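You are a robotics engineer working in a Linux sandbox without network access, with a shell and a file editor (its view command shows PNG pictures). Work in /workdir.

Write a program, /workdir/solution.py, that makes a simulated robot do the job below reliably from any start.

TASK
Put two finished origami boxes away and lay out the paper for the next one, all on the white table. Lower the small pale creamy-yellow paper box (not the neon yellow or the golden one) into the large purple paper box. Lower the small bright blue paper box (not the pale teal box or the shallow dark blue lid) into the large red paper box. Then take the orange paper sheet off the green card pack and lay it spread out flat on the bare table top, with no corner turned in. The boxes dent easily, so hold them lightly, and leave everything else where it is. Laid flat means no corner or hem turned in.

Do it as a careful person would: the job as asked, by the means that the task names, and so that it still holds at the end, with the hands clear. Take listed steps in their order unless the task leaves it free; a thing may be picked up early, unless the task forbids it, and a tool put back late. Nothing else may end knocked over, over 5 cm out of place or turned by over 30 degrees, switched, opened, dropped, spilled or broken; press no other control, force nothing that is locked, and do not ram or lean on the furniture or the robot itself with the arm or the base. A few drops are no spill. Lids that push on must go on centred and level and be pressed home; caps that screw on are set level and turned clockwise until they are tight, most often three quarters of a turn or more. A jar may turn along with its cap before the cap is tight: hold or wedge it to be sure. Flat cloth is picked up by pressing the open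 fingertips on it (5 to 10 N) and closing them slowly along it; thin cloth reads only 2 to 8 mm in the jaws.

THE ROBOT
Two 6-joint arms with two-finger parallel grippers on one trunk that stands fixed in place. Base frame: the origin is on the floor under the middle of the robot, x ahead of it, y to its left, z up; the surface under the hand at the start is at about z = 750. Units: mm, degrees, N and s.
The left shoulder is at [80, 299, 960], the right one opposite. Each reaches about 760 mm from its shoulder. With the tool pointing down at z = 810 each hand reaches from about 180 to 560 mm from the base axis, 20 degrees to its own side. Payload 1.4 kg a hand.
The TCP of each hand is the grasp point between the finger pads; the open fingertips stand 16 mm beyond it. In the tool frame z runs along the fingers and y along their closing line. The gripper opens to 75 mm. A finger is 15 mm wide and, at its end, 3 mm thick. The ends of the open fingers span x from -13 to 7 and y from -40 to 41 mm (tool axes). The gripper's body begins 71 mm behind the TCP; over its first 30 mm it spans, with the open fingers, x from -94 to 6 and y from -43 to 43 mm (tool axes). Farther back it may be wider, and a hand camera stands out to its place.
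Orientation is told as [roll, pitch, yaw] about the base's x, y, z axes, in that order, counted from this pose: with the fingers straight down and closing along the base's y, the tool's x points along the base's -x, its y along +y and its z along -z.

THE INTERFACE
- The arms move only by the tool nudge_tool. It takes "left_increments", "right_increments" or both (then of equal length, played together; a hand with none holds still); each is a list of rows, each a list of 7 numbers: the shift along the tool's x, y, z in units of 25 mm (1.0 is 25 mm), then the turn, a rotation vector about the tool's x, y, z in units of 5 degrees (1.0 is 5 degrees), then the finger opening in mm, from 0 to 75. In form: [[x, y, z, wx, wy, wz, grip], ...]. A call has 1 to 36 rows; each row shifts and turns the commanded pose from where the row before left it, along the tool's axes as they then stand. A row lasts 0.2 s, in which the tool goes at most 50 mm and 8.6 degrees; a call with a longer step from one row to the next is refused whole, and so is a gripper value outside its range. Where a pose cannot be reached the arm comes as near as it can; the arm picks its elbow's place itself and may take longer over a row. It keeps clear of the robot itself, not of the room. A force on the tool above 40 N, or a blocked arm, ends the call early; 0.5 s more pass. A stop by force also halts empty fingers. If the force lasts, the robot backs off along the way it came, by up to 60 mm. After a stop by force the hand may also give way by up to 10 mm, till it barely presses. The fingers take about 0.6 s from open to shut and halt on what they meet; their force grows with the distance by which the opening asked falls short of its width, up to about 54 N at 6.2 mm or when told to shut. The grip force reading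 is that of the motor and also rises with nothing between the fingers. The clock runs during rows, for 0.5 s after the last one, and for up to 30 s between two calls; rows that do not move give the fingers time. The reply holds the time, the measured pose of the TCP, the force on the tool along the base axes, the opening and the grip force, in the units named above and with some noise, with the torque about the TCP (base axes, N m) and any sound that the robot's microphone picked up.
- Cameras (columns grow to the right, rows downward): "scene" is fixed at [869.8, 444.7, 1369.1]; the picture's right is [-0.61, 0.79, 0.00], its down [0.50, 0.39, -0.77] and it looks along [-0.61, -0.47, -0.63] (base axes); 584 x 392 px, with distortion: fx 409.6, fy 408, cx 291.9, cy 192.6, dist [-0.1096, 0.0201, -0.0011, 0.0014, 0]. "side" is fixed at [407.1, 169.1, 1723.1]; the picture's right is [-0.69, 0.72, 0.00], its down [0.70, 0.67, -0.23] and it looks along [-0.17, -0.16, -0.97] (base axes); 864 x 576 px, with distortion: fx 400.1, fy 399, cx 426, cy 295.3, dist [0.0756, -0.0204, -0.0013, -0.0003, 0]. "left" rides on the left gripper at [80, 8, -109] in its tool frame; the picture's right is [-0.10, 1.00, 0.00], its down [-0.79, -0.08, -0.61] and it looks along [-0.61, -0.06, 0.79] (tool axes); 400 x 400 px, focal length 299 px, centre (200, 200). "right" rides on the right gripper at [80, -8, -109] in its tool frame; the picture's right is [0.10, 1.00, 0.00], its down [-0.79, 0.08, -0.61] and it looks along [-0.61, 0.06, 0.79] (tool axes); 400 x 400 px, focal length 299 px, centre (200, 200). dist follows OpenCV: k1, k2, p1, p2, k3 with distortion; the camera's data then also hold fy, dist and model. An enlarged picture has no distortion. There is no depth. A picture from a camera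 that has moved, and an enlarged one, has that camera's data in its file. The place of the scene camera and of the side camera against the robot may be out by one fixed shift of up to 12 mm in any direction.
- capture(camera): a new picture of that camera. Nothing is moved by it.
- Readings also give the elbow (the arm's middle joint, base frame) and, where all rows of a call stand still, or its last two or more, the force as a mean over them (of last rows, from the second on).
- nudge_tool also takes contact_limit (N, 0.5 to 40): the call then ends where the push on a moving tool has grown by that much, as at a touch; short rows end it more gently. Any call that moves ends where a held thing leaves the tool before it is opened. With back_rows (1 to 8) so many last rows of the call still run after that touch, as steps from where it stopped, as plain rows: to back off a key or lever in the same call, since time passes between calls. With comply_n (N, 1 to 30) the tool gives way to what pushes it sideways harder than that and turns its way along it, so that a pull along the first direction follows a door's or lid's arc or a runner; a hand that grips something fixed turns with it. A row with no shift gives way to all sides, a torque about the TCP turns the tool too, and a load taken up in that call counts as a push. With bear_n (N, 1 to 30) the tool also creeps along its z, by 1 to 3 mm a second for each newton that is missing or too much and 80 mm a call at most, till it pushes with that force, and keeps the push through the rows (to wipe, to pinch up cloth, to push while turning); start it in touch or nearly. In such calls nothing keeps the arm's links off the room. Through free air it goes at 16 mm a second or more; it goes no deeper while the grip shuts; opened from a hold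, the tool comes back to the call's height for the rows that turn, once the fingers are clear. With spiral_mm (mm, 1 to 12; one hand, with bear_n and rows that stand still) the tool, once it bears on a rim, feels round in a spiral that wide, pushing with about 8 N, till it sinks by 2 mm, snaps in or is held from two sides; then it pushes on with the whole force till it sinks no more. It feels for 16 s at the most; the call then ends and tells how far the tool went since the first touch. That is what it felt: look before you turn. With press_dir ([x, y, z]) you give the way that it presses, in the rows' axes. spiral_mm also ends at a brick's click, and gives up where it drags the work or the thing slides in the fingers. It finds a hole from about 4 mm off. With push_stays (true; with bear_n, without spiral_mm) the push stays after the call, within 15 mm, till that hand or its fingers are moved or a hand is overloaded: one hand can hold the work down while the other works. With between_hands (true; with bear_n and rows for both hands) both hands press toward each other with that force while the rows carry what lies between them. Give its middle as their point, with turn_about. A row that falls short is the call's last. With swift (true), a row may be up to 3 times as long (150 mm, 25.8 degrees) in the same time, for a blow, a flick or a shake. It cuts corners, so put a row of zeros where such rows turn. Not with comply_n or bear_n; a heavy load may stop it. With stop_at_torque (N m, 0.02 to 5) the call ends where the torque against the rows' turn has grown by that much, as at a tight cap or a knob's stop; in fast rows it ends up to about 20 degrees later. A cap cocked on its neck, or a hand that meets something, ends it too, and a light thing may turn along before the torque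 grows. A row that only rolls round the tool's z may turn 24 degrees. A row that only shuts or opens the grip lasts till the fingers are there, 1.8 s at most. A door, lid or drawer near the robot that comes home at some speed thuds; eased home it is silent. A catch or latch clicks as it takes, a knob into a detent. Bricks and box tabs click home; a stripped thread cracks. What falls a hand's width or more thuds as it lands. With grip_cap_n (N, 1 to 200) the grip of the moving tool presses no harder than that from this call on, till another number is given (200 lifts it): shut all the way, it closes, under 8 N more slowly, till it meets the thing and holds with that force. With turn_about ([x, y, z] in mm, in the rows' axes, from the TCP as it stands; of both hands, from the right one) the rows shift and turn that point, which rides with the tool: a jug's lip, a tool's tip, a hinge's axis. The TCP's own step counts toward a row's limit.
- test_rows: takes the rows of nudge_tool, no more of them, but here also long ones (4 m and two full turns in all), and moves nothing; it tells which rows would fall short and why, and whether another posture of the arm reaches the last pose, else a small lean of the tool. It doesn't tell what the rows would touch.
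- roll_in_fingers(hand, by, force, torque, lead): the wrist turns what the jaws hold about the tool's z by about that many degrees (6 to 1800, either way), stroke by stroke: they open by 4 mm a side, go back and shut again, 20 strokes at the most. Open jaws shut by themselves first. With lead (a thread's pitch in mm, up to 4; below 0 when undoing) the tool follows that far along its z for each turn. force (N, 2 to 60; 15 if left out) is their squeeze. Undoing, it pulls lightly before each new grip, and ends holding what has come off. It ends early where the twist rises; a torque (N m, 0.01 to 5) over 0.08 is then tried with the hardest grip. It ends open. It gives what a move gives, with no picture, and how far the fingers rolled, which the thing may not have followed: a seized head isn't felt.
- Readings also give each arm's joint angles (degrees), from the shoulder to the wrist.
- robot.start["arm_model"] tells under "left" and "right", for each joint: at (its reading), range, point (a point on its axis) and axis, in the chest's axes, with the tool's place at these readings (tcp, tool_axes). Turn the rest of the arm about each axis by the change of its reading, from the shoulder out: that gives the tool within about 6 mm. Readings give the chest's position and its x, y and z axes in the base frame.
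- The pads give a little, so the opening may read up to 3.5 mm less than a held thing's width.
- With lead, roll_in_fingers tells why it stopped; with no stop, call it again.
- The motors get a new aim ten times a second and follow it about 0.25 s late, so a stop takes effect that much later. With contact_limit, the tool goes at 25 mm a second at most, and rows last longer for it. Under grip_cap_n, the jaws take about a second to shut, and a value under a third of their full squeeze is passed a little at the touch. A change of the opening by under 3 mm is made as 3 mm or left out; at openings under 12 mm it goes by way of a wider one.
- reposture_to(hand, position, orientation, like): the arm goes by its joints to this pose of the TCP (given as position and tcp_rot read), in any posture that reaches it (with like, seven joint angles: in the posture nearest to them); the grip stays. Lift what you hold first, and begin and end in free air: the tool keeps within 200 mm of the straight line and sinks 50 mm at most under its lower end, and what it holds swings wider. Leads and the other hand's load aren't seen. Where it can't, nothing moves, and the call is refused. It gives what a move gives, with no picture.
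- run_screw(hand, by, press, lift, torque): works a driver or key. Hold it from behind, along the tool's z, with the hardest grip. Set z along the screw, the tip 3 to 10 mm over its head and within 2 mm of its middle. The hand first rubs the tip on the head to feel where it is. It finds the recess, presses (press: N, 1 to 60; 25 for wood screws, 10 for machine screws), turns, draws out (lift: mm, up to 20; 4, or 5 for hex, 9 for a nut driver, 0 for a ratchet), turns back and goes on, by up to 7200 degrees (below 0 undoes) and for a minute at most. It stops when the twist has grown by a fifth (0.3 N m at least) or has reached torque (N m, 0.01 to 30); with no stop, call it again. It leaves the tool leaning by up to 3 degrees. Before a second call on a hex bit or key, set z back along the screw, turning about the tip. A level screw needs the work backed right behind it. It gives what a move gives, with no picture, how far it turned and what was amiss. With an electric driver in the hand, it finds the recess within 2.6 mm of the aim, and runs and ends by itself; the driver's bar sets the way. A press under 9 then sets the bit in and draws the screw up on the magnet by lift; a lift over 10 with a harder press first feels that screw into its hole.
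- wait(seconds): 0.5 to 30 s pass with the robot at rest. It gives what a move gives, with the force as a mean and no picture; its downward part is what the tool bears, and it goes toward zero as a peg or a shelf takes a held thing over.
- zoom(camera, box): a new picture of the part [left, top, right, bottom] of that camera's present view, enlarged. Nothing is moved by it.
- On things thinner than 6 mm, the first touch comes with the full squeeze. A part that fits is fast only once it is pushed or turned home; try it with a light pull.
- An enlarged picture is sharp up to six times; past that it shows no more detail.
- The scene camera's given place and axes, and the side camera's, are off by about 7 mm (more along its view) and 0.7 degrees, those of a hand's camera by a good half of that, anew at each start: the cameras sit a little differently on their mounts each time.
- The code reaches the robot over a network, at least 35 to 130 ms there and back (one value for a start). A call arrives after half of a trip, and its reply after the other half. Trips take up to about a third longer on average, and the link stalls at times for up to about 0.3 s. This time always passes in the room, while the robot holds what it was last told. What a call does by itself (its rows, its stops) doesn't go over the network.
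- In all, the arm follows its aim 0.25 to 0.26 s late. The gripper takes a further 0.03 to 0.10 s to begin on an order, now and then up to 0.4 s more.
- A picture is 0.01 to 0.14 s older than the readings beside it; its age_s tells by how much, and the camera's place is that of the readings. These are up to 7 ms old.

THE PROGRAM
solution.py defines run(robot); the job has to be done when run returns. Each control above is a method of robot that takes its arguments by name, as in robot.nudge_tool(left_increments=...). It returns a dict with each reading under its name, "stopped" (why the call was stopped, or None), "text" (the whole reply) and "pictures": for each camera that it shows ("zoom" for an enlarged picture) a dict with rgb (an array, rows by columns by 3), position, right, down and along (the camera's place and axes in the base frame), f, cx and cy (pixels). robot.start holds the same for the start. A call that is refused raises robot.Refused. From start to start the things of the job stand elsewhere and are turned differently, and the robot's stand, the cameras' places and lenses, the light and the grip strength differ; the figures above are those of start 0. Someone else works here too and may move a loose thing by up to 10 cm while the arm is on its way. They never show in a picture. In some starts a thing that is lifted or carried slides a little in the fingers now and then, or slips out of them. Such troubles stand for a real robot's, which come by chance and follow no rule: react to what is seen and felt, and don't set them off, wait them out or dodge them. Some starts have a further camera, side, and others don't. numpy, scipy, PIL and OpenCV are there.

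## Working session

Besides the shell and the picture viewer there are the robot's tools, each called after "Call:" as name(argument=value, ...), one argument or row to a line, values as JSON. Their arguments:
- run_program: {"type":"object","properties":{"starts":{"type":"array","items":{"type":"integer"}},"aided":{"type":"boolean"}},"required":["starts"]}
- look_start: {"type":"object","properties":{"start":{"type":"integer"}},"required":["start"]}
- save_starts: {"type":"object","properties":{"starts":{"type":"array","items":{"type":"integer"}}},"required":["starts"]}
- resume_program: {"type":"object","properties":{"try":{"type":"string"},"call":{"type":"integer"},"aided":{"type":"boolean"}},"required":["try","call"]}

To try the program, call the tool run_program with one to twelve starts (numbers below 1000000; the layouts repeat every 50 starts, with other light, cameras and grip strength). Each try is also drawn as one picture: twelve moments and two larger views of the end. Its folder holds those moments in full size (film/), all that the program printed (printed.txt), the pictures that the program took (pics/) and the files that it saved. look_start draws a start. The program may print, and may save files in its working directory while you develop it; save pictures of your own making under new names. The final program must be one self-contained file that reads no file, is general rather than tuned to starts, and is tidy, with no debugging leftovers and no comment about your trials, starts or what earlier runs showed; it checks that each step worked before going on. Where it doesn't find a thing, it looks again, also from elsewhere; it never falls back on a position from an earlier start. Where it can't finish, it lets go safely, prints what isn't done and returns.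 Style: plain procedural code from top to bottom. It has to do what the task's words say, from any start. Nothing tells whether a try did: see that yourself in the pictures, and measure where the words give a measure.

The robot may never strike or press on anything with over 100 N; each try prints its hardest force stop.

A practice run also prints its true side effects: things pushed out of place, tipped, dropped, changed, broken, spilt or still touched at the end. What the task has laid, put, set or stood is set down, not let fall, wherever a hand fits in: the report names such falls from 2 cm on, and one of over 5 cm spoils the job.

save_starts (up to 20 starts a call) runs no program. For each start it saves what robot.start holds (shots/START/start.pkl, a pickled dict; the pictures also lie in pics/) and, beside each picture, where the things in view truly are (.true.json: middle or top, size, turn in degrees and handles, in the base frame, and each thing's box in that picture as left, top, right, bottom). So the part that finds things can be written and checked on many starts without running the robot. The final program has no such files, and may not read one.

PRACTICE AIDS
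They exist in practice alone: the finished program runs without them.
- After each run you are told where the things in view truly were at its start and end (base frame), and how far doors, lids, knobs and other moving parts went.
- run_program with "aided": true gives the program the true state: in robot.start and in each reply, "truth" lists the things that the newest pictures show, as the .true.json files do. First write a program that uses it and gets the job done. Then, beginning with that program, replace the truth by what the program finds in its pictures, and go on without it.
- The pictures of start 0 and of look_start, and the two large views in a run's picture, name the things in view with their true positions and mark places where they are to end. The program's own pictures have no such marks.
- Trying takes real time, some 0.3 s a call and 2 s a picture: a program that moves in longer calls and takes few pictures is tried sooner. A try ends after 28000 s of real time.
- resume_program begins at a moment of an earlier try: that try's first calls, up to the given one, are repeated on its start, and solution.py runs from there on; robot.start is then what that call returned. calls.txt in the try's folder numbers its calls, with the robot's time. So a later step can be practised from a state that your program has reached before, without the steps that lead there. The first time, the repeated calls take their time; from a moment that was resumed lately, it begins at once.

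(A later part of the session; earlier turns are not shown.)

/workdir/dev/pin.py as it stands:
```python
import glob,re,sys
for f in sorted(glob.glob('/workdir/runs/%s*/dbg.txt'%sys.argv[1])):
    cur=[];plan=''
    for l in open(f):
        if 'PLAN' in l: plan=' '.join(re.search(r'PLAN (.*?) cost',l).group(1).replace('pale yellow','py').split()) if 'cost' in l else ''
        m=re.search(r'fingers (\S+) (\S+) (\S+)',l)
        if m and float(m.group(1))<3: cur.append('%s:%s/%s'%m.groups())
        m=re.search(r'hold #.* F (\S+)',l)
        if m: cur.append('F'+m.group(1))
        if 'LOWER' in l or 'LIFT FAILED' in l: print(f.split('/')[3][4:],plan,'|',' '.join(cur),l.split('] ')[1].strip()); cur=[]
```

Call:
run_program(
  starts=[2105,2039,3005,3019,3042,3046,3011,3002,3004,3040],
)

```text
start 2105: the program ran to its end; ended at 354 s after 208 calls; force stops 1, the hardest at 40 N; side effects: none; picture: runs/044_start2105/film.png
truly, at the start (base frame, mm): pale yellow paper box middle [624.0, -297.0, 788.0], turned -110.0 degrees; purple large paper box middle [660.0, 17.0, 768.0], turned -11.0 degrees; blue paper box middle [600.0, -271.0, 763.0], turned -109.0 degrees; red large paper box middle [455.0, -37.0, 768.0], turned -178.0 degrees; orange paper sheet middle [233.0, -346.0, 763.0], its own corners [[226.0, -241.0, 763.0], [128.0, -354.0, 763.0], [241.0, -452.0, 763.0], [339.0, -339.0, 763.0]], 100% lying open; white craft table top [382.0, -382.0, 750.0], turned -135.0 degrees; sealed card pack middle [233.0, -346.0, 756.0], turned -135.0 degrees; pale green paper sheet middle [438.0, -438.0, 751.0], its own corners [[443.0, -332.0, 752.0], [332.0, -434.0, 754.0], [433.0, -544.0, 750.0], [544.0, -443.0, 750.0]], 100% lying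 open; pale teal paper box middle [582.0, -494.0, 788.0], turned -93.0 degrees; green paper box middle [549.0, -524.0, 763.0], turned -166.0 degrees; golden yellow paper box middle [476.0, -592.0, 763.0], turned -180.0 degrees; hot pink paper box middle [606.0, -452.0, 763.0], turned -152.0 degrees; neon yellow paper box middle [642.0, -342.0, 763.0], turned -107.0 degrees; bone folder middle [230.0, -661.0, 753.0], turned -51.0 degrees; coat button middle [665.0, -156.0, 752.0], turned -106.0 degrees
truly, at the end (base frame, mm): pale yellow paper box middle [660.0, 11.0, 764.0], turned -14.0 degrees; purple large paper box middle [657.0, 16.0, 768.0], turned -13.0 degrees; blue paper box middle [455.0, -41.0, 764.0], turned -88.0 degrees; red large paper box middle [454.0, -40.0, 768.0], turned -178.0 degrees; orange paper sheet middle [508.0, -233.0, 750.0], its own corners [[502.0, -127.0, 750.0], [402.0, -238.0, 750.0], [514.0, -338.0, 750.0], [614.0, -227.0, 750.0]], 100% lying open; white craft table top [382.0, -382.0, 750.0], turned -135.0 degrees; sealed card pack middle [233.0, -346.0, 756.0], turned -135.0 degrees; pale green paper sheet middle [438.0, -438.0, 751.0], its own corners [[443.0, -332.0, 752.0], [332.0, -434.0, 754.0], [433.0, -544.0, 750.0], [544.0, -443.0, 750.0]], 100% lying open; bone folder middle [230.0, -661.0, 753.0], turned -51.0 degrees; golden yellow paper box middle [476.0, -592.0, 763.0], turned -180.0 degrees; green paper box middle [549.0, -524.0, 763.0], turned -166.0 degrees; pale teal paper box middle [582.0, -494.0, 788.0], turned -93.0 degrees
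The left hand: stopped in row 13 (left hand): the held thing left the tool; the commanded pose is now the measured one
The left hand: stopped in row 33 (left hand): the force on the tool passed its limit at 40 N (the readings are from after the stop); the commanded pose is now the measured one
The right hand: stopped in row 7 (right hand): the held thing left the tool; the commanded pose is now the measured one

start 2039: the program ran to its end; ended at 243 s after 149 calls; force stops 0; side effects: none; picture: runs/044_start2039/film.png
truly, at the start (base frame, mm): pale yellow paper box middle [652.0, 281.0, 788.0], turned -65.0 degrees; purple large paper box middle [437.0, 286.0, 768.0], turned -94.0 degrees; blue paper box middle [616.0, 283.0, 763.0], turned -64.0 degrees; red large paper box middle [325.0, 172.0, 768.0], turned -179.0 degrees; orange paper sheet middle [410.0, -30.0, 763.0], its own corners [[330.0, 40.0, 763.0], [340.0, -110.0, 763.0], [490.0, -100.0, 763.0], [480.0, 50.0, 763.0]], 100% lying open; white craft table top [540.0, 50.0, 750.0], turned -90.0 degrees; sealed card pack middle [410.0, -30.0, 756.0], turned -90.0 degrees; coat button middle [580.0, 410.0, 752.0], turned -61.0 degrees; coat button middle [555.0, 470.0, 752.0], turned -24.0 degrees; pale green paper sheet middle [620.0, 50.0, 751.0], its own corners [[548.0, 128.0, 752.0], [542.0, -22.0, 754.0], [691.0, -28.0, 750.0], [698.0, 122.0, 750.0]], 100% lying open; coat button middle [620.0, 460.0, 752.0], turned -77.0 degrees; coat button middle [540.0, 550.0, 752.0], turned -19.0 degrees
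truly, at the end (base frame, mm): pale yellow paper box middle [435.0, 285.0, 764.0], turned -95.0 degrees; purple large paper box middle [436.0, 289.0, 768.0], turned -96.0 degrees; blue paper box middle [320.0, 174.0, 764.0], turned -175.0 degrees; red large paper box middle [325.0, 172.0, 768.0], turned -179.0 degrees; orange paper sheet middle [347.0, -264.0, 750.0], its own corners [[268.0, -194.0, 750.0], [276.0, -343.0, 750.0], [426.0, -335.0, 750.0], [417.0, -185.0, 750.0]], 100% lying open; white craft table top [540.0, 50.0, 750.0], turned -90.0 degrees; coat button middle [555.0, 470.0, 752.0], turned -24.0 degrees; coat button middle [540.0, 550.0, 752.0], turned -19.0 degrees

start 3005: the program ran to its end; ended at 351 s after 198 calls; force stops 0; side effects: none; picture: runs/044_start3005/film.png
truly, at the start (base frame, mm): pale yellow paper box middle [624.0, -297.0, 788.0], turned -110.0 degrees; purple large paper box middle [660.0, 17.0, 768.0], turned -11.0 degrees; blue paper box middle [600.0, -271.0, 763.0], turned -109.0 degrees; red large paper box middle [455.0, -37.0, 768.0], turned -178.0 degrees; orange paper sheet middle [233.0, -346.0, 763.0], its own corners [[226.0, -241.0, 763.0], [128.0, -354.0, 763.0], [241.0, -452.0, 763.0], [339.0, -339.0, 763.0]], 100% lying open; white craft table top [382.0, -382.0, 750.0], turned -135.0 degrees; sealed card pack middle [233.0, -346.0, 756.0], turned -135.0 degrees; pale green paper sheet middle [438.0, -438.0, 751.0], its own corners [[443.0, -332.0, 752.0], [332.0, -434.0, 754.0], [433.0, -544.0, 750.0], [544.0, -443.0, 750.0]], 100% lying open; pale teal paper box middle [582.0, -494.0, 788.0], turned -93.0 degrees
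truly, at the end (base frame, mm): pale yellow paper box middle [656.0, 11.0, 764.0], turned -10.0 degrees; purple large paper box middle [659.0, 17.0, 768.0], turned -10.0 degrees; blue paper box middle [452.0, -40.0, 764.0], turned -87.0 degrees; red large paper box middle [453.0, -41.0, 768.0], turned -176.0 degrees; orange paper sheet middle [509.0, -229.0, 750.0], its own corners [[501.0, -123.0, 750.0], [404.0, -237.0, 750.0], [517.0, -335.0, 750.0], [615.0, -221.0, 750.0]], 100% lying open; white craft table top [382.0, -382.0, 750.0], turned -135.0 degrees; sealed card pack middle [233.0, -346.0, 756.0], turned -135.0 degrees; pale green paper sheet middle [438.0, -438.0, 751.0], its own corners [[443.0, -332.0, 752.0], [332.0, -434.0, 754.0], [433.0, -544.0, 750.0], [544.0, -443.0, 750.0]], 100% lying open; bone folder middle [230.0, -661.0, 753.0], turned -51.0 degrees; golden yellow paper box middle [476.0, -592.0, 763.0], turned -180.0 degrees; green paper box middle [549.0, -524.0, 763.0], turned -166.0 degrees; pale teal paper box middle [582.0, -494.0, 788.0], turned -93.0 degrees
The left hand: stopped in row 16 (left hand): the held thing left the tool; the commanded pose is now the measured one
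The left hand: stopped in row 2 (left hand): the held thing left the tool; the commanded pose is now the measured one

start 3019: the program ran to its end; ended at 673 s after 403 calls; force stops 0; side effects: none; picture: runs/044_start3019/film.png
truly, at the start (base frame, mm): pale yellow paper box middle [589.0, -332.0, 788.0], turned -110.0 degrees; purple large paper box middle [626.0, 15.0, 768.0], turned 21.0 degrees; blue paper box middle [565.0, -306.0, 763.0], turned -109.0 degrees; red large paper box middle [452.0, -32.0, 768.0], turned -177.0 degrees; orange paper sheet middle [198.0, -382.0, 763.0], its own corners [[191.0, -276.0, 763.0], [92.0, -389.0, 763.0], [205.0, -488.0, 763.0], [304.0, -374.0, 763.0]], 100% lying open; white craft table top [347.0, -417.0, 750.0], turned -135.0 degrees; sealed card pack middle [198.0, -382.0, 756.0], turned -135.0 degrees; pale green paper sheet middle [403.0, -473.0, 751.0], its own corners [[407.0, -367.0, 752.0], [297.0, -469.0, 754.0], [398.0, -579.0, 750.0], [509.0, -478.0, 750.0]], 100% lying open; pale teal paper box middle [546.0, -529.0, 788.0], turned -93.0 degrees; neon yellow paper box middle [606.0, -377.0, 763.0], turned -107.0 degrees; green paper box middle [514.0, -559.0, 763.0], turned -166.0 degrees; hot pink paper box middle [571.0, -487.0, 763.0], turned -152.0 degrees; golden yellow paper box middle [441.0, -627.0, 763.0], turned -180.0 degrees; coat button middle [629.0, -191.0, 752.0], turned -106.0 degrees; bone folder middle [195.0, -696.0, 753.0], turned -51.0 degrees
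truly, at the end (base frame, mm): pale yellow paper box middle [616.0, 21.0, 764.0], turned 25.0 degrees; purple large paper box middle [617.0, 18.0, 768.0], turned 26.0 degrees; blue paper box middle [446.0, -37.0, 764.0], turned -85.0 degrees; red large paper box middle [449.0, -39.0, 768.0], turned -173.0 degrees; orange paper sheet middle [364.0, -230.0, 750.0], its own corners [[359.0, -124.0, 750.0], [258.0, -236.0, 750.0], [370.0, -336.0, 750.0], [470.0, -224.0, 750.0]], 100% lying open; white craft table top [347.0, -417.0, 750.0], turned -135.0 degrees; sealed card pack middle [198.0, -382.0, 756.0], turned -135.0 degrees; pale green paper sheet middle [403.0, -473.0, 751.0], its own corners [[407.0, -367.0, 752.0], [297.0, -469.0, 754.0], [398.0, -579.0, 750.0], [509.0, -478.0, 750.0]], 100% lying open; bone folder middle [195.0, -696.0, 753.0], turned -51.0 degrees; golden yellow paper box middle [441.0, -627.0, 763.0], turned -180.0 degrees; pale teal paper box middle [546.0, -529.0, 788.0], turned -93.0 degrees; green paper box middle [514.0, -559.0, 763.0], turned -166.0 degrees; hot pink paper box middle [571.0, -487.0, 763.0], turned -152.0 degrees
The pale yellow box did not come up with the fingers.

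start 3042: the program ran to its end; ended at 394 s after 224 calls; force stops 0; side effects: none; picture: runs/044_start3042/film.png
truly, at the start (base frame, mm): pale yellow paper box middle [589.0, -262.0, 788.0], turned -110.0 degrees; purple large paper box middle [655.0, 140.0, 768.0], turned 25.0 degrees; blue paper box middle [565.0, -235.0, 763.0], turned -109.0 degrees; red large paper box middle [421.0, -30.0, 768.0], turned 81.0 degrees; orange paper sheet middle [198.0, -311.0, 763.0], its own corners [[191.0, -205.0, 763.0], [92.0, -319.0, 763.0], [205.0, -417.0, 763.0], [304.0, -304.0, 763.0]], 100% lying open; white craft table top [347.0, -346.0, 750.0], turned -135.0 degrees; sealed card pack middle [198.0, -311.0, 756.0], turned -135.0 degrees; pale green paper sheet middle [403.0, -403.0, 751.0], its own corners [[407.0, -297.0, 752.0], [297.0, -398.0, 754.0], [398.0, -509.0, 750.0], [509.0, -407.0, 750.0]], 100% lying open; pale teal paper box middle [546.0, -458.0, 788.0], turned -93.0 degrees; green paper box middle [514.0, -488.0, 763.0], turned -166.0 degrees; golden yellow paper box middle [441.0, -557.0, 763.0], turned -180.0 degrees; hot pink paper box middle [571.0, -416.0, 763.0], turned -152.0 degrees; neon yellow paper box middle [606.0, -306.0, 763.0], turned -107.0 degrees; bone folder middle [195.0, -626.0, 753.0], turned -51.0 degrees; coat button middle [629.0, -120.0, 752.0], turned -106.0 degrees; coat button middle [654.0, -60.0, 752.0], turned -69.0 degrees
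truly, at the end (base frame, mm): pale yellow paper box middle [653.0, 140.0, 764.0], turned 24.0 degrees; purple large paper box middle [652.0, 141.0, 768.0], turned 23.0 degrees; blue paper box middle [418.0, -34.0, 764.0], turned -99.0 degrees; red large paper box middle [416.0, -31.0, 768.0], turned 82.0 degrees; orange paper sheet middle [247.0, -508.0, 750.0], its own corners [[240.0, -402.0, 750.0], [141.0, -515.0, 750.0], [254.0, -614.0, 750.0], [353.0, -501.0, 750.0]], 100% lying open; white craft table top [347.0, -346.0, 750.0], turned -135.0 degrees; sealed card pack middle [198.0, -311.0, 756.0], turned -135.0 degrees; pale green paper sheet middle [403.0, -403.0, 751.0], its own corners [[407.0, -297.0, 752.0], [297.0, -398.0, 754.0], [398.0, -509.0, 750.0], [509.0, -407.0, 750.0]], 100% lying open; bone folder middle [195.0, -626.0, 753.0], turned -51.0 degrees; golden yellow paper box middle [441.0, -557.0, 763.0], turned -180.0 degrees; green paper box middle [514.0, -488.0, 763.0], turned -166.0 degrees; pale teal paper box middle [546.0, -458.0, 788.0], turned -93.0 degrees; rubber stamp middle [283.0, -778.0, 789.0], turned -125.0 degrees; hot pink paper box middle [571.0, -416.0, 763.0], turned -152.0 degrees

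start 3046: the program ran to its end; ended at 619 s after 321 calls; force stops 0; side effects: none; picture: runs/044_start3046/film.png
truly, at the start (base frame, mm): pale yellow paper box middle [554.0, -226.0, 788.0], turned -110.0 degrees; purple large paper box middle [566.0, 234.0, 768.0], turned -110.0 degrees; blue paper box middle [530.0, -200.0, 763.0], turned -109.0 degrees; red large paper box middle [356.0, -34.0, 768.0], turned 79.0 degrees; orange paper sheet middle [163.0, -276.0, 763.0], its own corners [[155.0, -170.0, 763.0], [57.0, -283.0, 763.0], [170.0, -382.0, 763.0], [268.0, -268.0, 763.0]], 100% lying open; white craft table top [311.0, -311.0, 750.0], turned -135.0 degrees; pale green paper sheet middle [367.0, -367.0, 751.0], its own corners [[372.0, -261.0, 752.0], [262.0, -363.0, 754.0], [363.0, -473.0, 750.0], [473.0, -372.0, 750.0]], 100% lying open; pale teal paper box middle [511.0, -423.0, 788.0], turned -93.0 degrees; sealed card pack middle [163.0, -276.0, 756.0], turned -135.0 degrees; hot pink paper box middle [536.0, -381.0, 763.0], turned -152.0 degrees; neon yellow paper box middle [571.0, -271.0, 763.0], turned -107.0 degrees; green paper box middle [478.0, -453.0, 763.0], turned -166.0 degrees; golden yellow paper box middle [405.0, -521.0, 763.0], turned -180.0 degrees; coat button middle [594.0, -85.0, 752.0], turned -106.0 degrees; coat button middle [651.0, -141.0, 752.0], turned -48.0 degrees; coat button middle [658.0, -78.0, 752.0], turned -122.0 degrees
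truly, at the end (base frame, mm): pale yellow paper box middle [558.0, 236.0, 764.0], turned 66.0 degrees; purple large paper box middle [557.0, 235.0, 768.0], turned -115.0 degrees; blue paper box middle [355.0, -35.0, 764.0], turned -100.0 degrees; red large paper box middle [353.0, -34.0, 768.0], turned 81.0 degrees; orange paper sheet middle [251.0, -488.0, 750.0], its own corners [[256.0, -382.0, 750.0], [145.0, -483.0, 750.0], [245.0, -594.0, 750.0], [357.0, -494.0, 750.0]], 100% lying open; white craft table top [311.0, -311.0, 750.0], turned -135.0 degrees; pale green paper sheet middle [367.0, -367.0, 751.0], its own corners [[372.0, -261.0, 752.0], [262.0, -363.0, 754.0], [363.0, -473.0, 750.0], [473.0, -372.0, 750.0]], 100% lying open; golden yellow paper box middle [405.0, -521.0, 763.0], turned -180.0 degrees; bone folder middle [159.0, -590.0, 753.0], turned -51.0 degrees; sealed card pack middle [163.0, -276.0, 756.0], turned -135.0 degrees; green paper box middle [478.0, -453.0, 763.0], turned -166.0 degrees; pale teal paper box middle [511.0, -423.0, 788.0], turned -93.0 degrees; rubber stamp middle [247.0, -742.0, 789.0], turned -125.0 degrees; hot pink paper box middle [536.0, -381.0, 763.0], turned -152.0 degrees; white paper lid middle [530.0, -615.0, 759.0], turned -144.0 degrees; glue stick cap middle [346.0, -813.0, 830.0], turned -135.0 degrees

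start 3011: the program ran to its end; ended at 492 s after 223 calls; force stops 0; side effects: none; picture: runs/044_start3011/film.png
truly, at the start (base frame, mm): pale yellow paper box middle [554.0, -297.0, 788.0], turned -110.0 degrees; purple large paper box middle [395.0, -115.0, 768.0], turned 154.0 degrees; blue paper box middle [530.0, -271.0, 763.0], turned -109.0 degrees; red large paper box middle [218.0, -150.0, 768.0], turned -41.0 degrees; orange paper sheet middle [163.0, -346.0, 763.0], its own corners [[155.0, -241.0, 763.0], [57.0, -354.0, 763.0], [170.0, -452.0, 763.0], [269.0, -339.0, 763.0]], 100% lying open; white craft table top [311.0, -382.0, 750.0], turned -135.0 degrees; sealed card pack middle [163.0, -346.0, 756.0], turned -135.0 degrees; pale green paper sheet middle [367.0, -438.0, 751.0], its own corners [[372.0, -332.0, 752.0], [262.0, -434.0, 754.0], [363.0, -544.0, 750.0], [473.0, -443.0, 750.0]], 100% lying open; pale teal paper box middle [511.0, -494.0, 788.0], turned -93.0 degrees; neon yellow paper box middle [571.0, -342.0, 763.0], turned -107.0 degrees; green paper box middle [478.0, -524.0, 763.0], turned -166.0 degrees; hot pink paper box middle [536.0, -452.0, 763.0], turned -152.0 degrees; golden yellow paper box middle [405.0, -592.0, 763.0], turned -180.0 degrees; coat button middle [594.0, -155.0, 752.0], turned -106.0 degrees; coat button middle [619.0, -95.0, 752.0], turned -69.0 degrees; bone folder middle [159.0, -661.0, 753.0], turned -51.0 degrees
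truly, at the end (base frame, mm): pale yellow paper box middle [389.0, -116.0, 764.0], turned -27.0 degrees; purple large paper box middle [395.0, -115.0, 768.0], turned 154.0 degrees; blue paper box middle [214.0, -152.0, 764.0], turned -41.0 degrees; red large paper box middle [218.0, -150.0, 768.0], turned -41.0 degrees; orange paper sheet middle [460.0, -279.0, 750.0], its own corners [[442.0, -175.0, 750.0], [356.0, -297.0, 750.0], [478.0, -384.0, 750.0], [565.0, -261.0, 750.0]], 100% lying open; white craft table top [311.0, -382.0, 750.0], turned -135.0 degrees; pale green paper sheet middle [367.0, -438.0, 751.0], its own corners [[372.0, -332.0, 752.0], [262.0, -434.0, 754.0], [363.0, -544.0, 750.0], [473.0, -443.0, 750.0]], 100% lying open; sealed card pack middle [163.0, -346.0, 756.0], turned -135.0 degrees; golden yellow paper box middle [405.0, -592.0, 763.0], turned -180.0 degrees; pale teal paper box middle [511.0, -494.0, 788.0], turned -93.0 degrees; bone folder middle [159.0, -661.0, 753.0], turned -51.0 degrees; green paper box middle [478.0, -524.0, 763.0], turned -166.0 degrees; hot pink paper box middle [536.0, -452.0, 763.0], turned -152.0 degrees; neon yellow paper box middle [571.0, -342.0, 763.0], turned -107.0 degrees
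The right hand: stopped in row 23 (right hand): the held thing left the tool; the commanded pose is now the measured one

start 3002: the program ran to its end; ended at 254 s after 165 calls; force stops 0; side effects: none; picture: runs/044_start3002/film.png
truly, at the start (base frame, mm): pale yellow paper box middle [602.0, 231.0, 788.0], turned -65.0 degrees; purple large paper box middle [384.0, 279.0, 768.0], turned 119.0 degrees; blue paper box middle [566.0, 233.0, 763.0], turned -64.0 degrees; red large paper box middle [283.0, 149.0, 768.0], turned 63.0 degrees; orange paper sheet middle [360.0, -80.0, 763.0], its own corners [[280.0, -10.0, 763.0], [290.0, -160.0, 763.0], [440.0, -150.0, 763.0], [430.0, 0.0, 763.0]], 100% lying open; white craft table top [490.0, 0.0, 750.0], turned -90.0 degrees; sealed card pack middle [360.0, -80.0, 756.0], turned -90.0 degrees; coat button middle [530.0, 360.0, 752.0], turned -61.0 degrees; coat button middle [505.0, 420.0, 752.0], turned -24.0 degrees; pale green paper sheet middle [570.0, 0.0, 751.0], its own corners [[498.0, 78.0, 752.0], [492.0, -72.0, 754.0], [641.0, -78.0, 750.0], [648.0, 72.0, 750.0]], 100% lying open; coat button middle [570.0, 410.0, 752.0], turned -77.0 degrees; coat button middle [490.0, 500.0, 752.0], turned -19.0 degrees; coat button middle [610.0, 360.0, 752.0], turned -3.0 degrees; coat button middle [540.0, 470.0, 752.0], turned -40.0 degrees; neon yellow paper box middle [646.0, 212.0, 763.0], turned -62.0 degrees; coat button middle [600.0, 465.0, 752.0], turned -56.0 degrees
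truly, at the end (base frame, mm): pale yellow paper box middle [382.0, 280.0, 764.0], turned -63.0 degrees; purple large paper box middle [381.0, 282.0, 768.0], turned 118.0 degrees; blue paper box middle [279.0, 153.0, 764.0], turned 154.0 degrees; red large paper box middle [285.0, 149.0, 768.0], turned 62.0 degrees; orange paper sheet middle [324.0, -315.0, 750.0], its own corners [[244.0, -245.0, 750.0], [254.0, -395.0, 750.0], [403.0, -386.0, 750.0], [394.0, -236.0, 750.0]], 100% lying open; white craft table top [490.0, 0.0, 750.0], turned -90.0 degrees; coat button middle [490.0, 500.0, 752.0], turned -19.0 degrees; coat button middle [505.0, 420.0, 752.0], turned -24.0 degrees; coat button middle [530.0, 360.0, 752.0], turned -61.0 degrees; coat button middle [540.0, 470.0, 752.0], turned -40.0 degrees; eraser middle [530.0, 560.0, 756.0], turned -70.0 degrees; coat button middle [570.0, 410.0, 752.0], turned -77.0 degrees

start 3004: the program ran to its end; ended at 242 s after 155 calls; force stops 0; side effects: none; picture: runs/044_start3004/film.png
truly, at the start (base frame, mm): pale yellow paper box middle [652.0, 231.0, 788.0], turned -65.0 degrees; purple large paper box middle [389.0, 399.0, 768.0], turned -55.0 degrees; blue paper box middle [616.0, 233.0, 763.0], turned -64.0 degrees; red large paper box middle [339.0, 129.0, 768.0], turned -63.0 degrees; orange paper sheet middle [410.0, -80.0, 763.0], its own corners [[330.0, -10.0, 763.0], [340.0, -160.0, 763.0], [490.0, -150.0, 763.0], [480.0, 0.0, 763.0]], 100% lying open; white craft table top [540.0, 0.0, 750.0], turned -90.0 degrees; sealed card pack middle [410.0, -80.0, 756.0], turned -90.0 degrees; coat button middle [580.0, 360.0, 752.0], turned -61.0 degrees; coat button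 middle [555.0, 420.0, 752.0], turned -24.0 degrees; coat button middle [540.0, 500.0, 752.0], turned -19.0 degrees; pale green paper sheet middle [620.0, 0.0, 751.0], its own corners [[548.0, 78.0, 752.0], [542.0, -72.0, 754.0], [691.0, -78.0, 750.0], [698.0, 72.0, 750.0]], 100% lying open; coat button middle [620.0, 410.0, 752.0], turned -77.0 degrees; coat button middle [590.0, 470.0, 752.0], turned -40.0 degrees; coat button middle [660.0, 360.0, 752.0], turned -3.0 degrees
truly, at the end (base frame, mm): pale yellow paper box middle [386.0, 398.0, 764.0], turned -53.0 degrees; purple large paper box middle [390.0, 395.0, 768.0], turned -52.0 degrees; blue paper box middle [337.0, 127.0, 764.0], turned -59.0 degrees; red large paper box middle [338.0, 130.0, 768.0], turned -63.0 degrees; orange paper sheet middle [381.0, -318.0, 750.0], its own corners [[301.0, -248.0, 750.0], [312.0, -398.0, 750.0], [462.0, -387.0, 750.0], [450.0, -237.0, 750.0]], 100% lying open; white craft table top [540.0, 0.0, 750.0], turned -90.0 degrees; coat button middle [540.0, 500.0, 752.0], turned -19.0 degrees; coat button middle [555.0, 420.0, 752.0], turned -24.0 degrees

start 3040: the program ran to its end; ended at 255 s after 178 calls; force stops 0; side effects: none; picture: runs/044_start3040/film.png
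truly, at the start (base frame, mm): pale yellow paper box middle [652.0, 231.0, 788.0], turned -65.0 degrees; purple large paper box middle [514.0, 277.0, 768.0], turned -79.0 degrees; blue paper box middle [616.0, 233.0, 763.0], turned -64.0 degrees; red large paper box middle [444.0, 171.0, 768.0], turned 167.0 degrees; orange paper sheet middle [410.0, -80.0, 763.0], its own corners [[330.0, -10.0, 763.0], [340.0, -160.0, 763.0], [490.0, -150.0, 763.0], [480.0, 0.0, 763.0]], 100% lying open; white craft table top [540.0, 0.0, 750.0], turned -90.0 degrees; sealed card pack middle [410.0, -80.0, 756.0], turned -90.0 degrees; coat button middle [580.0, 360.0, 752.0], turned -61.0 degrees; coat button middle [555.0, 420.0, 752.0], turned -24.0 degrees; coat button middle [540.0, 500.0, 752.0], turned -19.0 degrees; coat button middle [620.0, 410.0, 752.0], turned -77.0 degrees; coat button middle [590.0, 470.0, 752.0], turned -40.0 degrees; coat button middle [660.0, 360.0, 752.0], turned -3.0 degrees; pale green paper sheet middle [620.0, 0.0, 751.0], its own corners [[548.0, 78.0, 752.0], [542.0, -72.0, 754.0], [691.0, -78.0, 750.0], [698.0, 72.0, 750.0]], 100% lying open; neon yellow paper box middle [696.0, 212.0, 763.0], turned -62.0 degrees; coat button middle [650.0, 465.0, 752.0], turned -56.0 degrees
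truly, at the end (base frame, mm): pale yellow paper box middle [515.0, 279.0, 764.0], turned -79.0 degrees; purple large paper box middle [512.0, 281.0, 768.0], turned -80.0 degrees; blue paper box middle [451.0, 168.0, 764.0], turned -101.0 degrees; red large paper box middle [444.0, 171.0, 768.0], turned 167.0 degrees; orange paper sheet middle [373.0, -315.0, 750.0], its own corners [[293.0, -246.0, 750.0], [305.0, -395.0, 750.0], [454.0, -383.0, 750.0], [442.0, -234.0, 750.0]], 100% lying open; white craft table top [540.0, 0.0, 750.0], turned -90.0 degrees; coat button middle [540.0, 500.0, 752.0], turned -19.0 degrees; coat button middle [555.0, 420.0, 752.0], turned -24.0 degrees; coat button middle [580.0, 360.0, 752.0], turned -61.0 degrees
The left hand: stopped in row 3 (left hand): the held thing left the tool; the commanded pose is now the measured one
```

```bash
cd /workdir && ls && ls dev && python3 dev/pin.py 044 2>&1 | tail -40
```

```text
dev
pics
runs
shots
solution.py
src
start0
b.sh
beam.py
beam2.py
c.png
c1.png
camerr.py
cand0.pkl
cand1.pkl
candb0.pkl
candb1.pkl
cat.py
col.py
dbg.py
e1.py
e10.py
e11.py
e12.py
e13.py
e14.py
e2.py
e3.py
e4.py
e5.py
e6.py
e7.py
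e8.py
e9.py
ed.py
ev.py
final_v1.py
g.sh
hs.py
kin.py
last.sh
lib0.py
load.py
m.py
m2.py
m_scene.png
m_side.png
maps.pkl
mk.sh
mont.py
ortho.py
ov0.pkl
ov1.pkl
pin.py
rec.pkl
s.sh
t1.py
t10.py
t11.py
t12.py
t13.py
t14.py
t15.py
t16.py
t17.py
t18.py
t2.py
t3.py
t4.py
t5.py
t6.py
t7.py
t8.py
t9.py
tab.py
v.py
vis0.py
vlog.py
y1.py
y10.py
y2.py
y3.py
y4.py
y5.py
y6.py
y7.py
y8.py
y9.py
yel.pkl
start2039 py left h 25 side 1 lean 32 | 2.3:1.5/1.1 2.0:2.7/0.0 1.8:2.4/0.0 1.8:1.5/2.5 F1.1 F1.2 F2.1 F1.3 LOWER True held
start2039 blue left h 24 side 1 lean 24 | F1.2 2.3:3.4/0.0 2.0:2.7/0.1 1.8:2.1/0.1 1.8:1.4/1.6 1.5:1.3/2.3 F2.6 F1.6 F2.4 F2.6 LOWER True held
start2105 py right h -22 side -1 lean 28 | 2.3:2.0/0.1 2.0:2.0/0.5 1.8:1.6/2.3 F2.3 F2.0 F2.1 F2.0 LOWER True held
start2105 py left h -61 side 1 lean 44 | F2.2 2.3:2.7/1.2 2.0:2.3/5.3 F5.2 F4.8 LOWER False held
start2105 py left h -61 side 1 lean 44 | F4.1 F5.2 LOWER False held
start2105 py left h -61 side 1 lean 44 | F4.0 F4.4 F5.0 LOWER True held
start2105 blue right h -19 side -1 lean 24 | F3.9 2.3:3.1/3.2 F3.4 F3.4 F3.8 F3.5 LOWER True held
start3002 py left h 25 side 1 lean 28 | 2.3:3.0/0.0 2.0:1.9/0.1 1.8:1.9/0.1 1.8:1.5/0.6 1.5:2.2/0.0 1.5:2.6/0.0 1.5:1.5/0.4 1.5:1.5/1.9 F0.8 F0.7 F0.4 F1.3 LOWER True held
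start3002 blue left h 26 side 1 lean 12 | F0.7 2.3:3.3/0.0 2.0:2.6/0.0 1.8:1.5/0.0 1.8:2.6/0.1 1.5:1.9/0.0 1.5:1.9/0.0 1.5:1.5/0.0 1.5:2.2/0.0 1.5:1.5/0.5 1.5:1.5/1.5 1.5:1.5/2.5 F2.1 F2.2 F1.7 F1.6 LOWER True held
start3004 py left h 28 side -1 lean 44 | 2.3:2.8/0.0 2.0:3.1/0.1 1.8:1.7/1.3 1.8:2.5/0.1 1.5:2.5/0.1 1.5:1.7/2.0 F2.8 F2.4 F2.3 F2.5 LOWER True held
start3004 blue left h 26 side 1 lean 28 | F2.8 2.3:2.5/0.1 2.0:1.7/0.1 1.8:2.5/0.1 1.8:2.2/0.1 1.5:1.4/3.1 F2.8 F3.5 F3.4 F3.2 LOWER True held
start3005 py right h -20 side -1 lean 28 | 2.3:3.3/0.1 2.0:1.9/1.6 1.8:2.6/0.0 1.8:2.2/0.3 1.5:2.2/0.1 1.5:1.9/0.4 1.5:1.5/5.0 F4.5 F4.8 F4.5 F4.9 LOWER True held
start3005 py left h -61 side 1 lean 44 | F4.3 2.3:3.3/0.2 2.0:2.2/5.0 F3.9 F3.2 LOWER False held
start3005 py left h -61 side 1 lean 44 | F3.7 F3.4 F3.6 LOWER True held
start3005 blue right h -21 side -1 lean 18 | F3.6 2.3:3.0/7.3 F6.8 F6.5 F6.8 F6.0 LOWER True held
start3011 py right h -20 side -1 lean 12 | 2.3:1.9/1.9 F0.9 F0.7 F0.1 F0.9 LOWER True held
start3011 blue right h -18 side -1 lean 0 | F0.6 2.3:2.9/3.8 F3.4 F1.4 LOWER False held
start3011 blue right h -18 side -1 lean 0 | F2.0 F1.6 F1.9 LOWER True held
start3019 py right h -19 side -1 lean 24 | 2.3:2.5/0.0 2.0:1.6/0.8 1.8:1.8/1.0 1.8:2.0/0.0 1.5:1.6/4.4 F3.7 F3.9 F3.5 F4.2 LOWER True held
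start3019 py right h 53 side -1 lean 0 | F3.7 2.3:2.3/0.0 2.0:2.3/0.5 1.8:2.2/0.9 1.8:1.8/3.5 F3.4 F3.5 F3.5 F2.9 LOWER True held
start3019 py right h -65 side -1 lean 0 | F3.1 2.3:2.3/0.1 2.0:2.0/2.7 F2.5 F2.9 F2.6 F2.3 LOWER True held
start3019 py right h -5 side -1 lean 36 | F3.2 2.3:1.6/0.1 2.0:2.5/0.0 1.8:2.2/0.1 1.8:1.4/0.1 1.5:1.6/0.1 1.5:0.7/0.0 1.5:1.4/0.0 1.5:2.2/0.1 1.5:0.9/0.0 1.5:1.3/0.0 1.5:2.5/0.0 1.5:0.7/0.0 1.5:0.7/0.1 1.5:1.6/0.1 1.5:1.1/0.1 1.5:1.3/0.1 1.5:1.4/0.1 1.5:1.6/0.0 1.5:2.5/0.1 1.5:1.8/0.1 1.5:2.2/0.1 1.5:1.3/0.1 1.5:0.9/0.2 1.5:1.4/0.1 1.5:1.1/0.1 1.5:1.3/0.0 1.5:1.3/0.0 1.5:2.0/0.0 0:0.0/11.3 LIFT FAILED
start3019 py left h -95 side -1 lean 40 | 2.3:1.4/0.4 2.0:2.3/0.1 1.8:1.6/0.1 1.8:1.3/1.0 1.5:2.3/0.0 1.5:1.3/3.2 F2.7 F3.2 F2.7 F3.0 F3.2 LOWER True held
start3019 blue right h -19 side -1 lean 18 | F3.6 2.3:2.9/2.6 F2.2 F2.6 F2.3 F2.5 F2.1 LOWER True held
start3040 py left h 25 side 1 lean 32 | 2.3:2.6/0.1 2.0:2.2/0.1 1.8:1.6/0.3 1.8:1.9/0.1 1.5:1.3/2.5 F2.0 F1.4 F1.8 F1.9 LOWER True held
start3040 blue left h 27 side 1 lean 24 | F2.0 2.3:3.2/0.1 2.0:1.3/0.5 1.8:1.6/0.1 1.8:1.3/0.4 1.5:1.3/1.7 1.5:1.3/0.1 1.5:1.3/0.8 1.5:1.6/0.1 1.5:1.3/1.5 1.5:1.9/0.1 1.5:2.6/0.1 1.5:1.9/0.1 1.5:1.9/0.0 1.5:2.2/0.1 1.5:1.3/2.2 F2.1 F2.3 F1.8 F2.5 LOWER True held
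start3042 py right h -20 side 1 lean 28 | 2.3:2.6/0.0 2.0:2.0/0.0 1.8:1.6/0.0 1.8:1.6/0.1 1.5:2.3/0.1 1.5:1.4/0.1 1.5:1.3/2.4 F2.0 F2.4 F2.2 F1.6 LOWER True held
start3042 py left h -32 side 1 lean 36 | F2.2 2.3:2.5/2.5 F3.1 F2.3 F2.9 F2.7 F3.1 LOWER True held
start3042 blue right h 70 side 1 lean 6 | F2.6 2.3:3.1/0.0 2.0:2.3/0.0 1.8:1.3/1.1 1.8:2.3/0.0 1.5:2.3/0.1 1.5:1.2/3.6 F3.9 F3.7 F3.7 F3.4 LOWER True held
start3046 py right h -20 side -1 lean 24 | 2.3:1.9/0.1 2.0:2.3/0.0 1.8:1.5/1.1 1.8:1.5/3.9 F4.1 F3.8 F4.3 F4.7 LOWER True held
start3046 py left h -87 side 1 lean 12 | F4.1 2.3:2.7/1.7 2.0:2.7/4.5 F4.5 F4.1 F4.2 F3.7 LOWER True held
start3046 blue right h 70 side 1 lean 0 | F4.2 2.3:1.5/0.3 2.0:1.5/0.0 1.8:2.3/0.1 1.8:2.7/0.0 1.5:1.5/0.0 1.5:1.5/0.1 1.5:1.1/2.1 F2.2 F2.9 F2.6 F2.6 LOWER True held
```

```bash
cd /workdir && cat dev/s.sh dev/g.sh dev/b.sh dev/mk.sh; wc -l src/*.py; ls runs 2>/dev/null | tail -15
```

```text
#!/bin/sh
# usage: s.sh prefix  -> short summary of each run
for d in /workdir/runs/$1*; do echo "## $(basename $d)"; cat $d/printed.txt | cut -c1-150 | head -8; grep -E "===|PLAN|STROKE|MAP|LOWER|STOWED|LIFT|APPROACH|HEARD|STOPPED" $d/dbg.txt | sed -e 's/array//g' -e 's/  */ /g' -e 's/\[\([0-9]*\)|\([0-9]*\)\.[0-9]\]/\1|\2/' | cut -c1-110 | head -${2:-40} | tr '\n' ';'; echo; done
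#!/bin/sh
# usage: g.sh run from to [pattern] : dbg lines between call numbers
awk -v a=$2 -v b=$3 '{split(substr($1,2),p,"|"); if (p[1]+0>=a && p[1]+0<=b) print}' /workdir/runs/$1/dbg.txt | grep -E "${4:-.}" | sed -e 's/array//g' -e 's/  */ /g' -e 's/\[\([0-9]*\)|\([0-9]*\)\.[0-9]\]/\1|/' -e 's/\[ /[/g' -e 's/ \]/]/g' -e 's/pale yellow/py/' | cut -c1-${5:-200}
#!/bin/sh
# usage: b.sh run from to : box story
sh /workdir/dev/g.sh $1 $2 $3 "${4:-PLAN|APPROACH|LIFT|LOWER|INSIDE|STOW|hold|follow|find|HEARD|STOPPED|fingers}" 150 | sed -e "s/tip in box/t/" -e "s/follow /f/" -e "s/\\([0-9][0-9][0-9]\\)\\.[0-9]*/\\1/g"
#!/bin/sh
# usage: mk.sh [final | extra.py]
cd /workdir
if [ "$1" = final ]; then cat src/[a-z]_*.py > solution.py; else cat src/[a-z]_*.py dev/dbg.py $1 > solution.py; fi
python3 -m py_compile solution.py && rm -rf __pycache__
  130 src/a_head.py
  205 src/b_arm.py
  284 src/c_vis.py
  106 src/d_find.py
  125 src/e_plan.py
  257 src/f_box.py
  260 src/g_sheet.py
   23 src/z_run.py
 1390 total
043_start2107
043_start2109
043_start2111
043_start2113
043_start2135
044_start2039
044_start2105
044_start3002
044_start3004
044_start3005
044_start3011
044_start3019
044_start3040
044_start3042
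044_start3046
```

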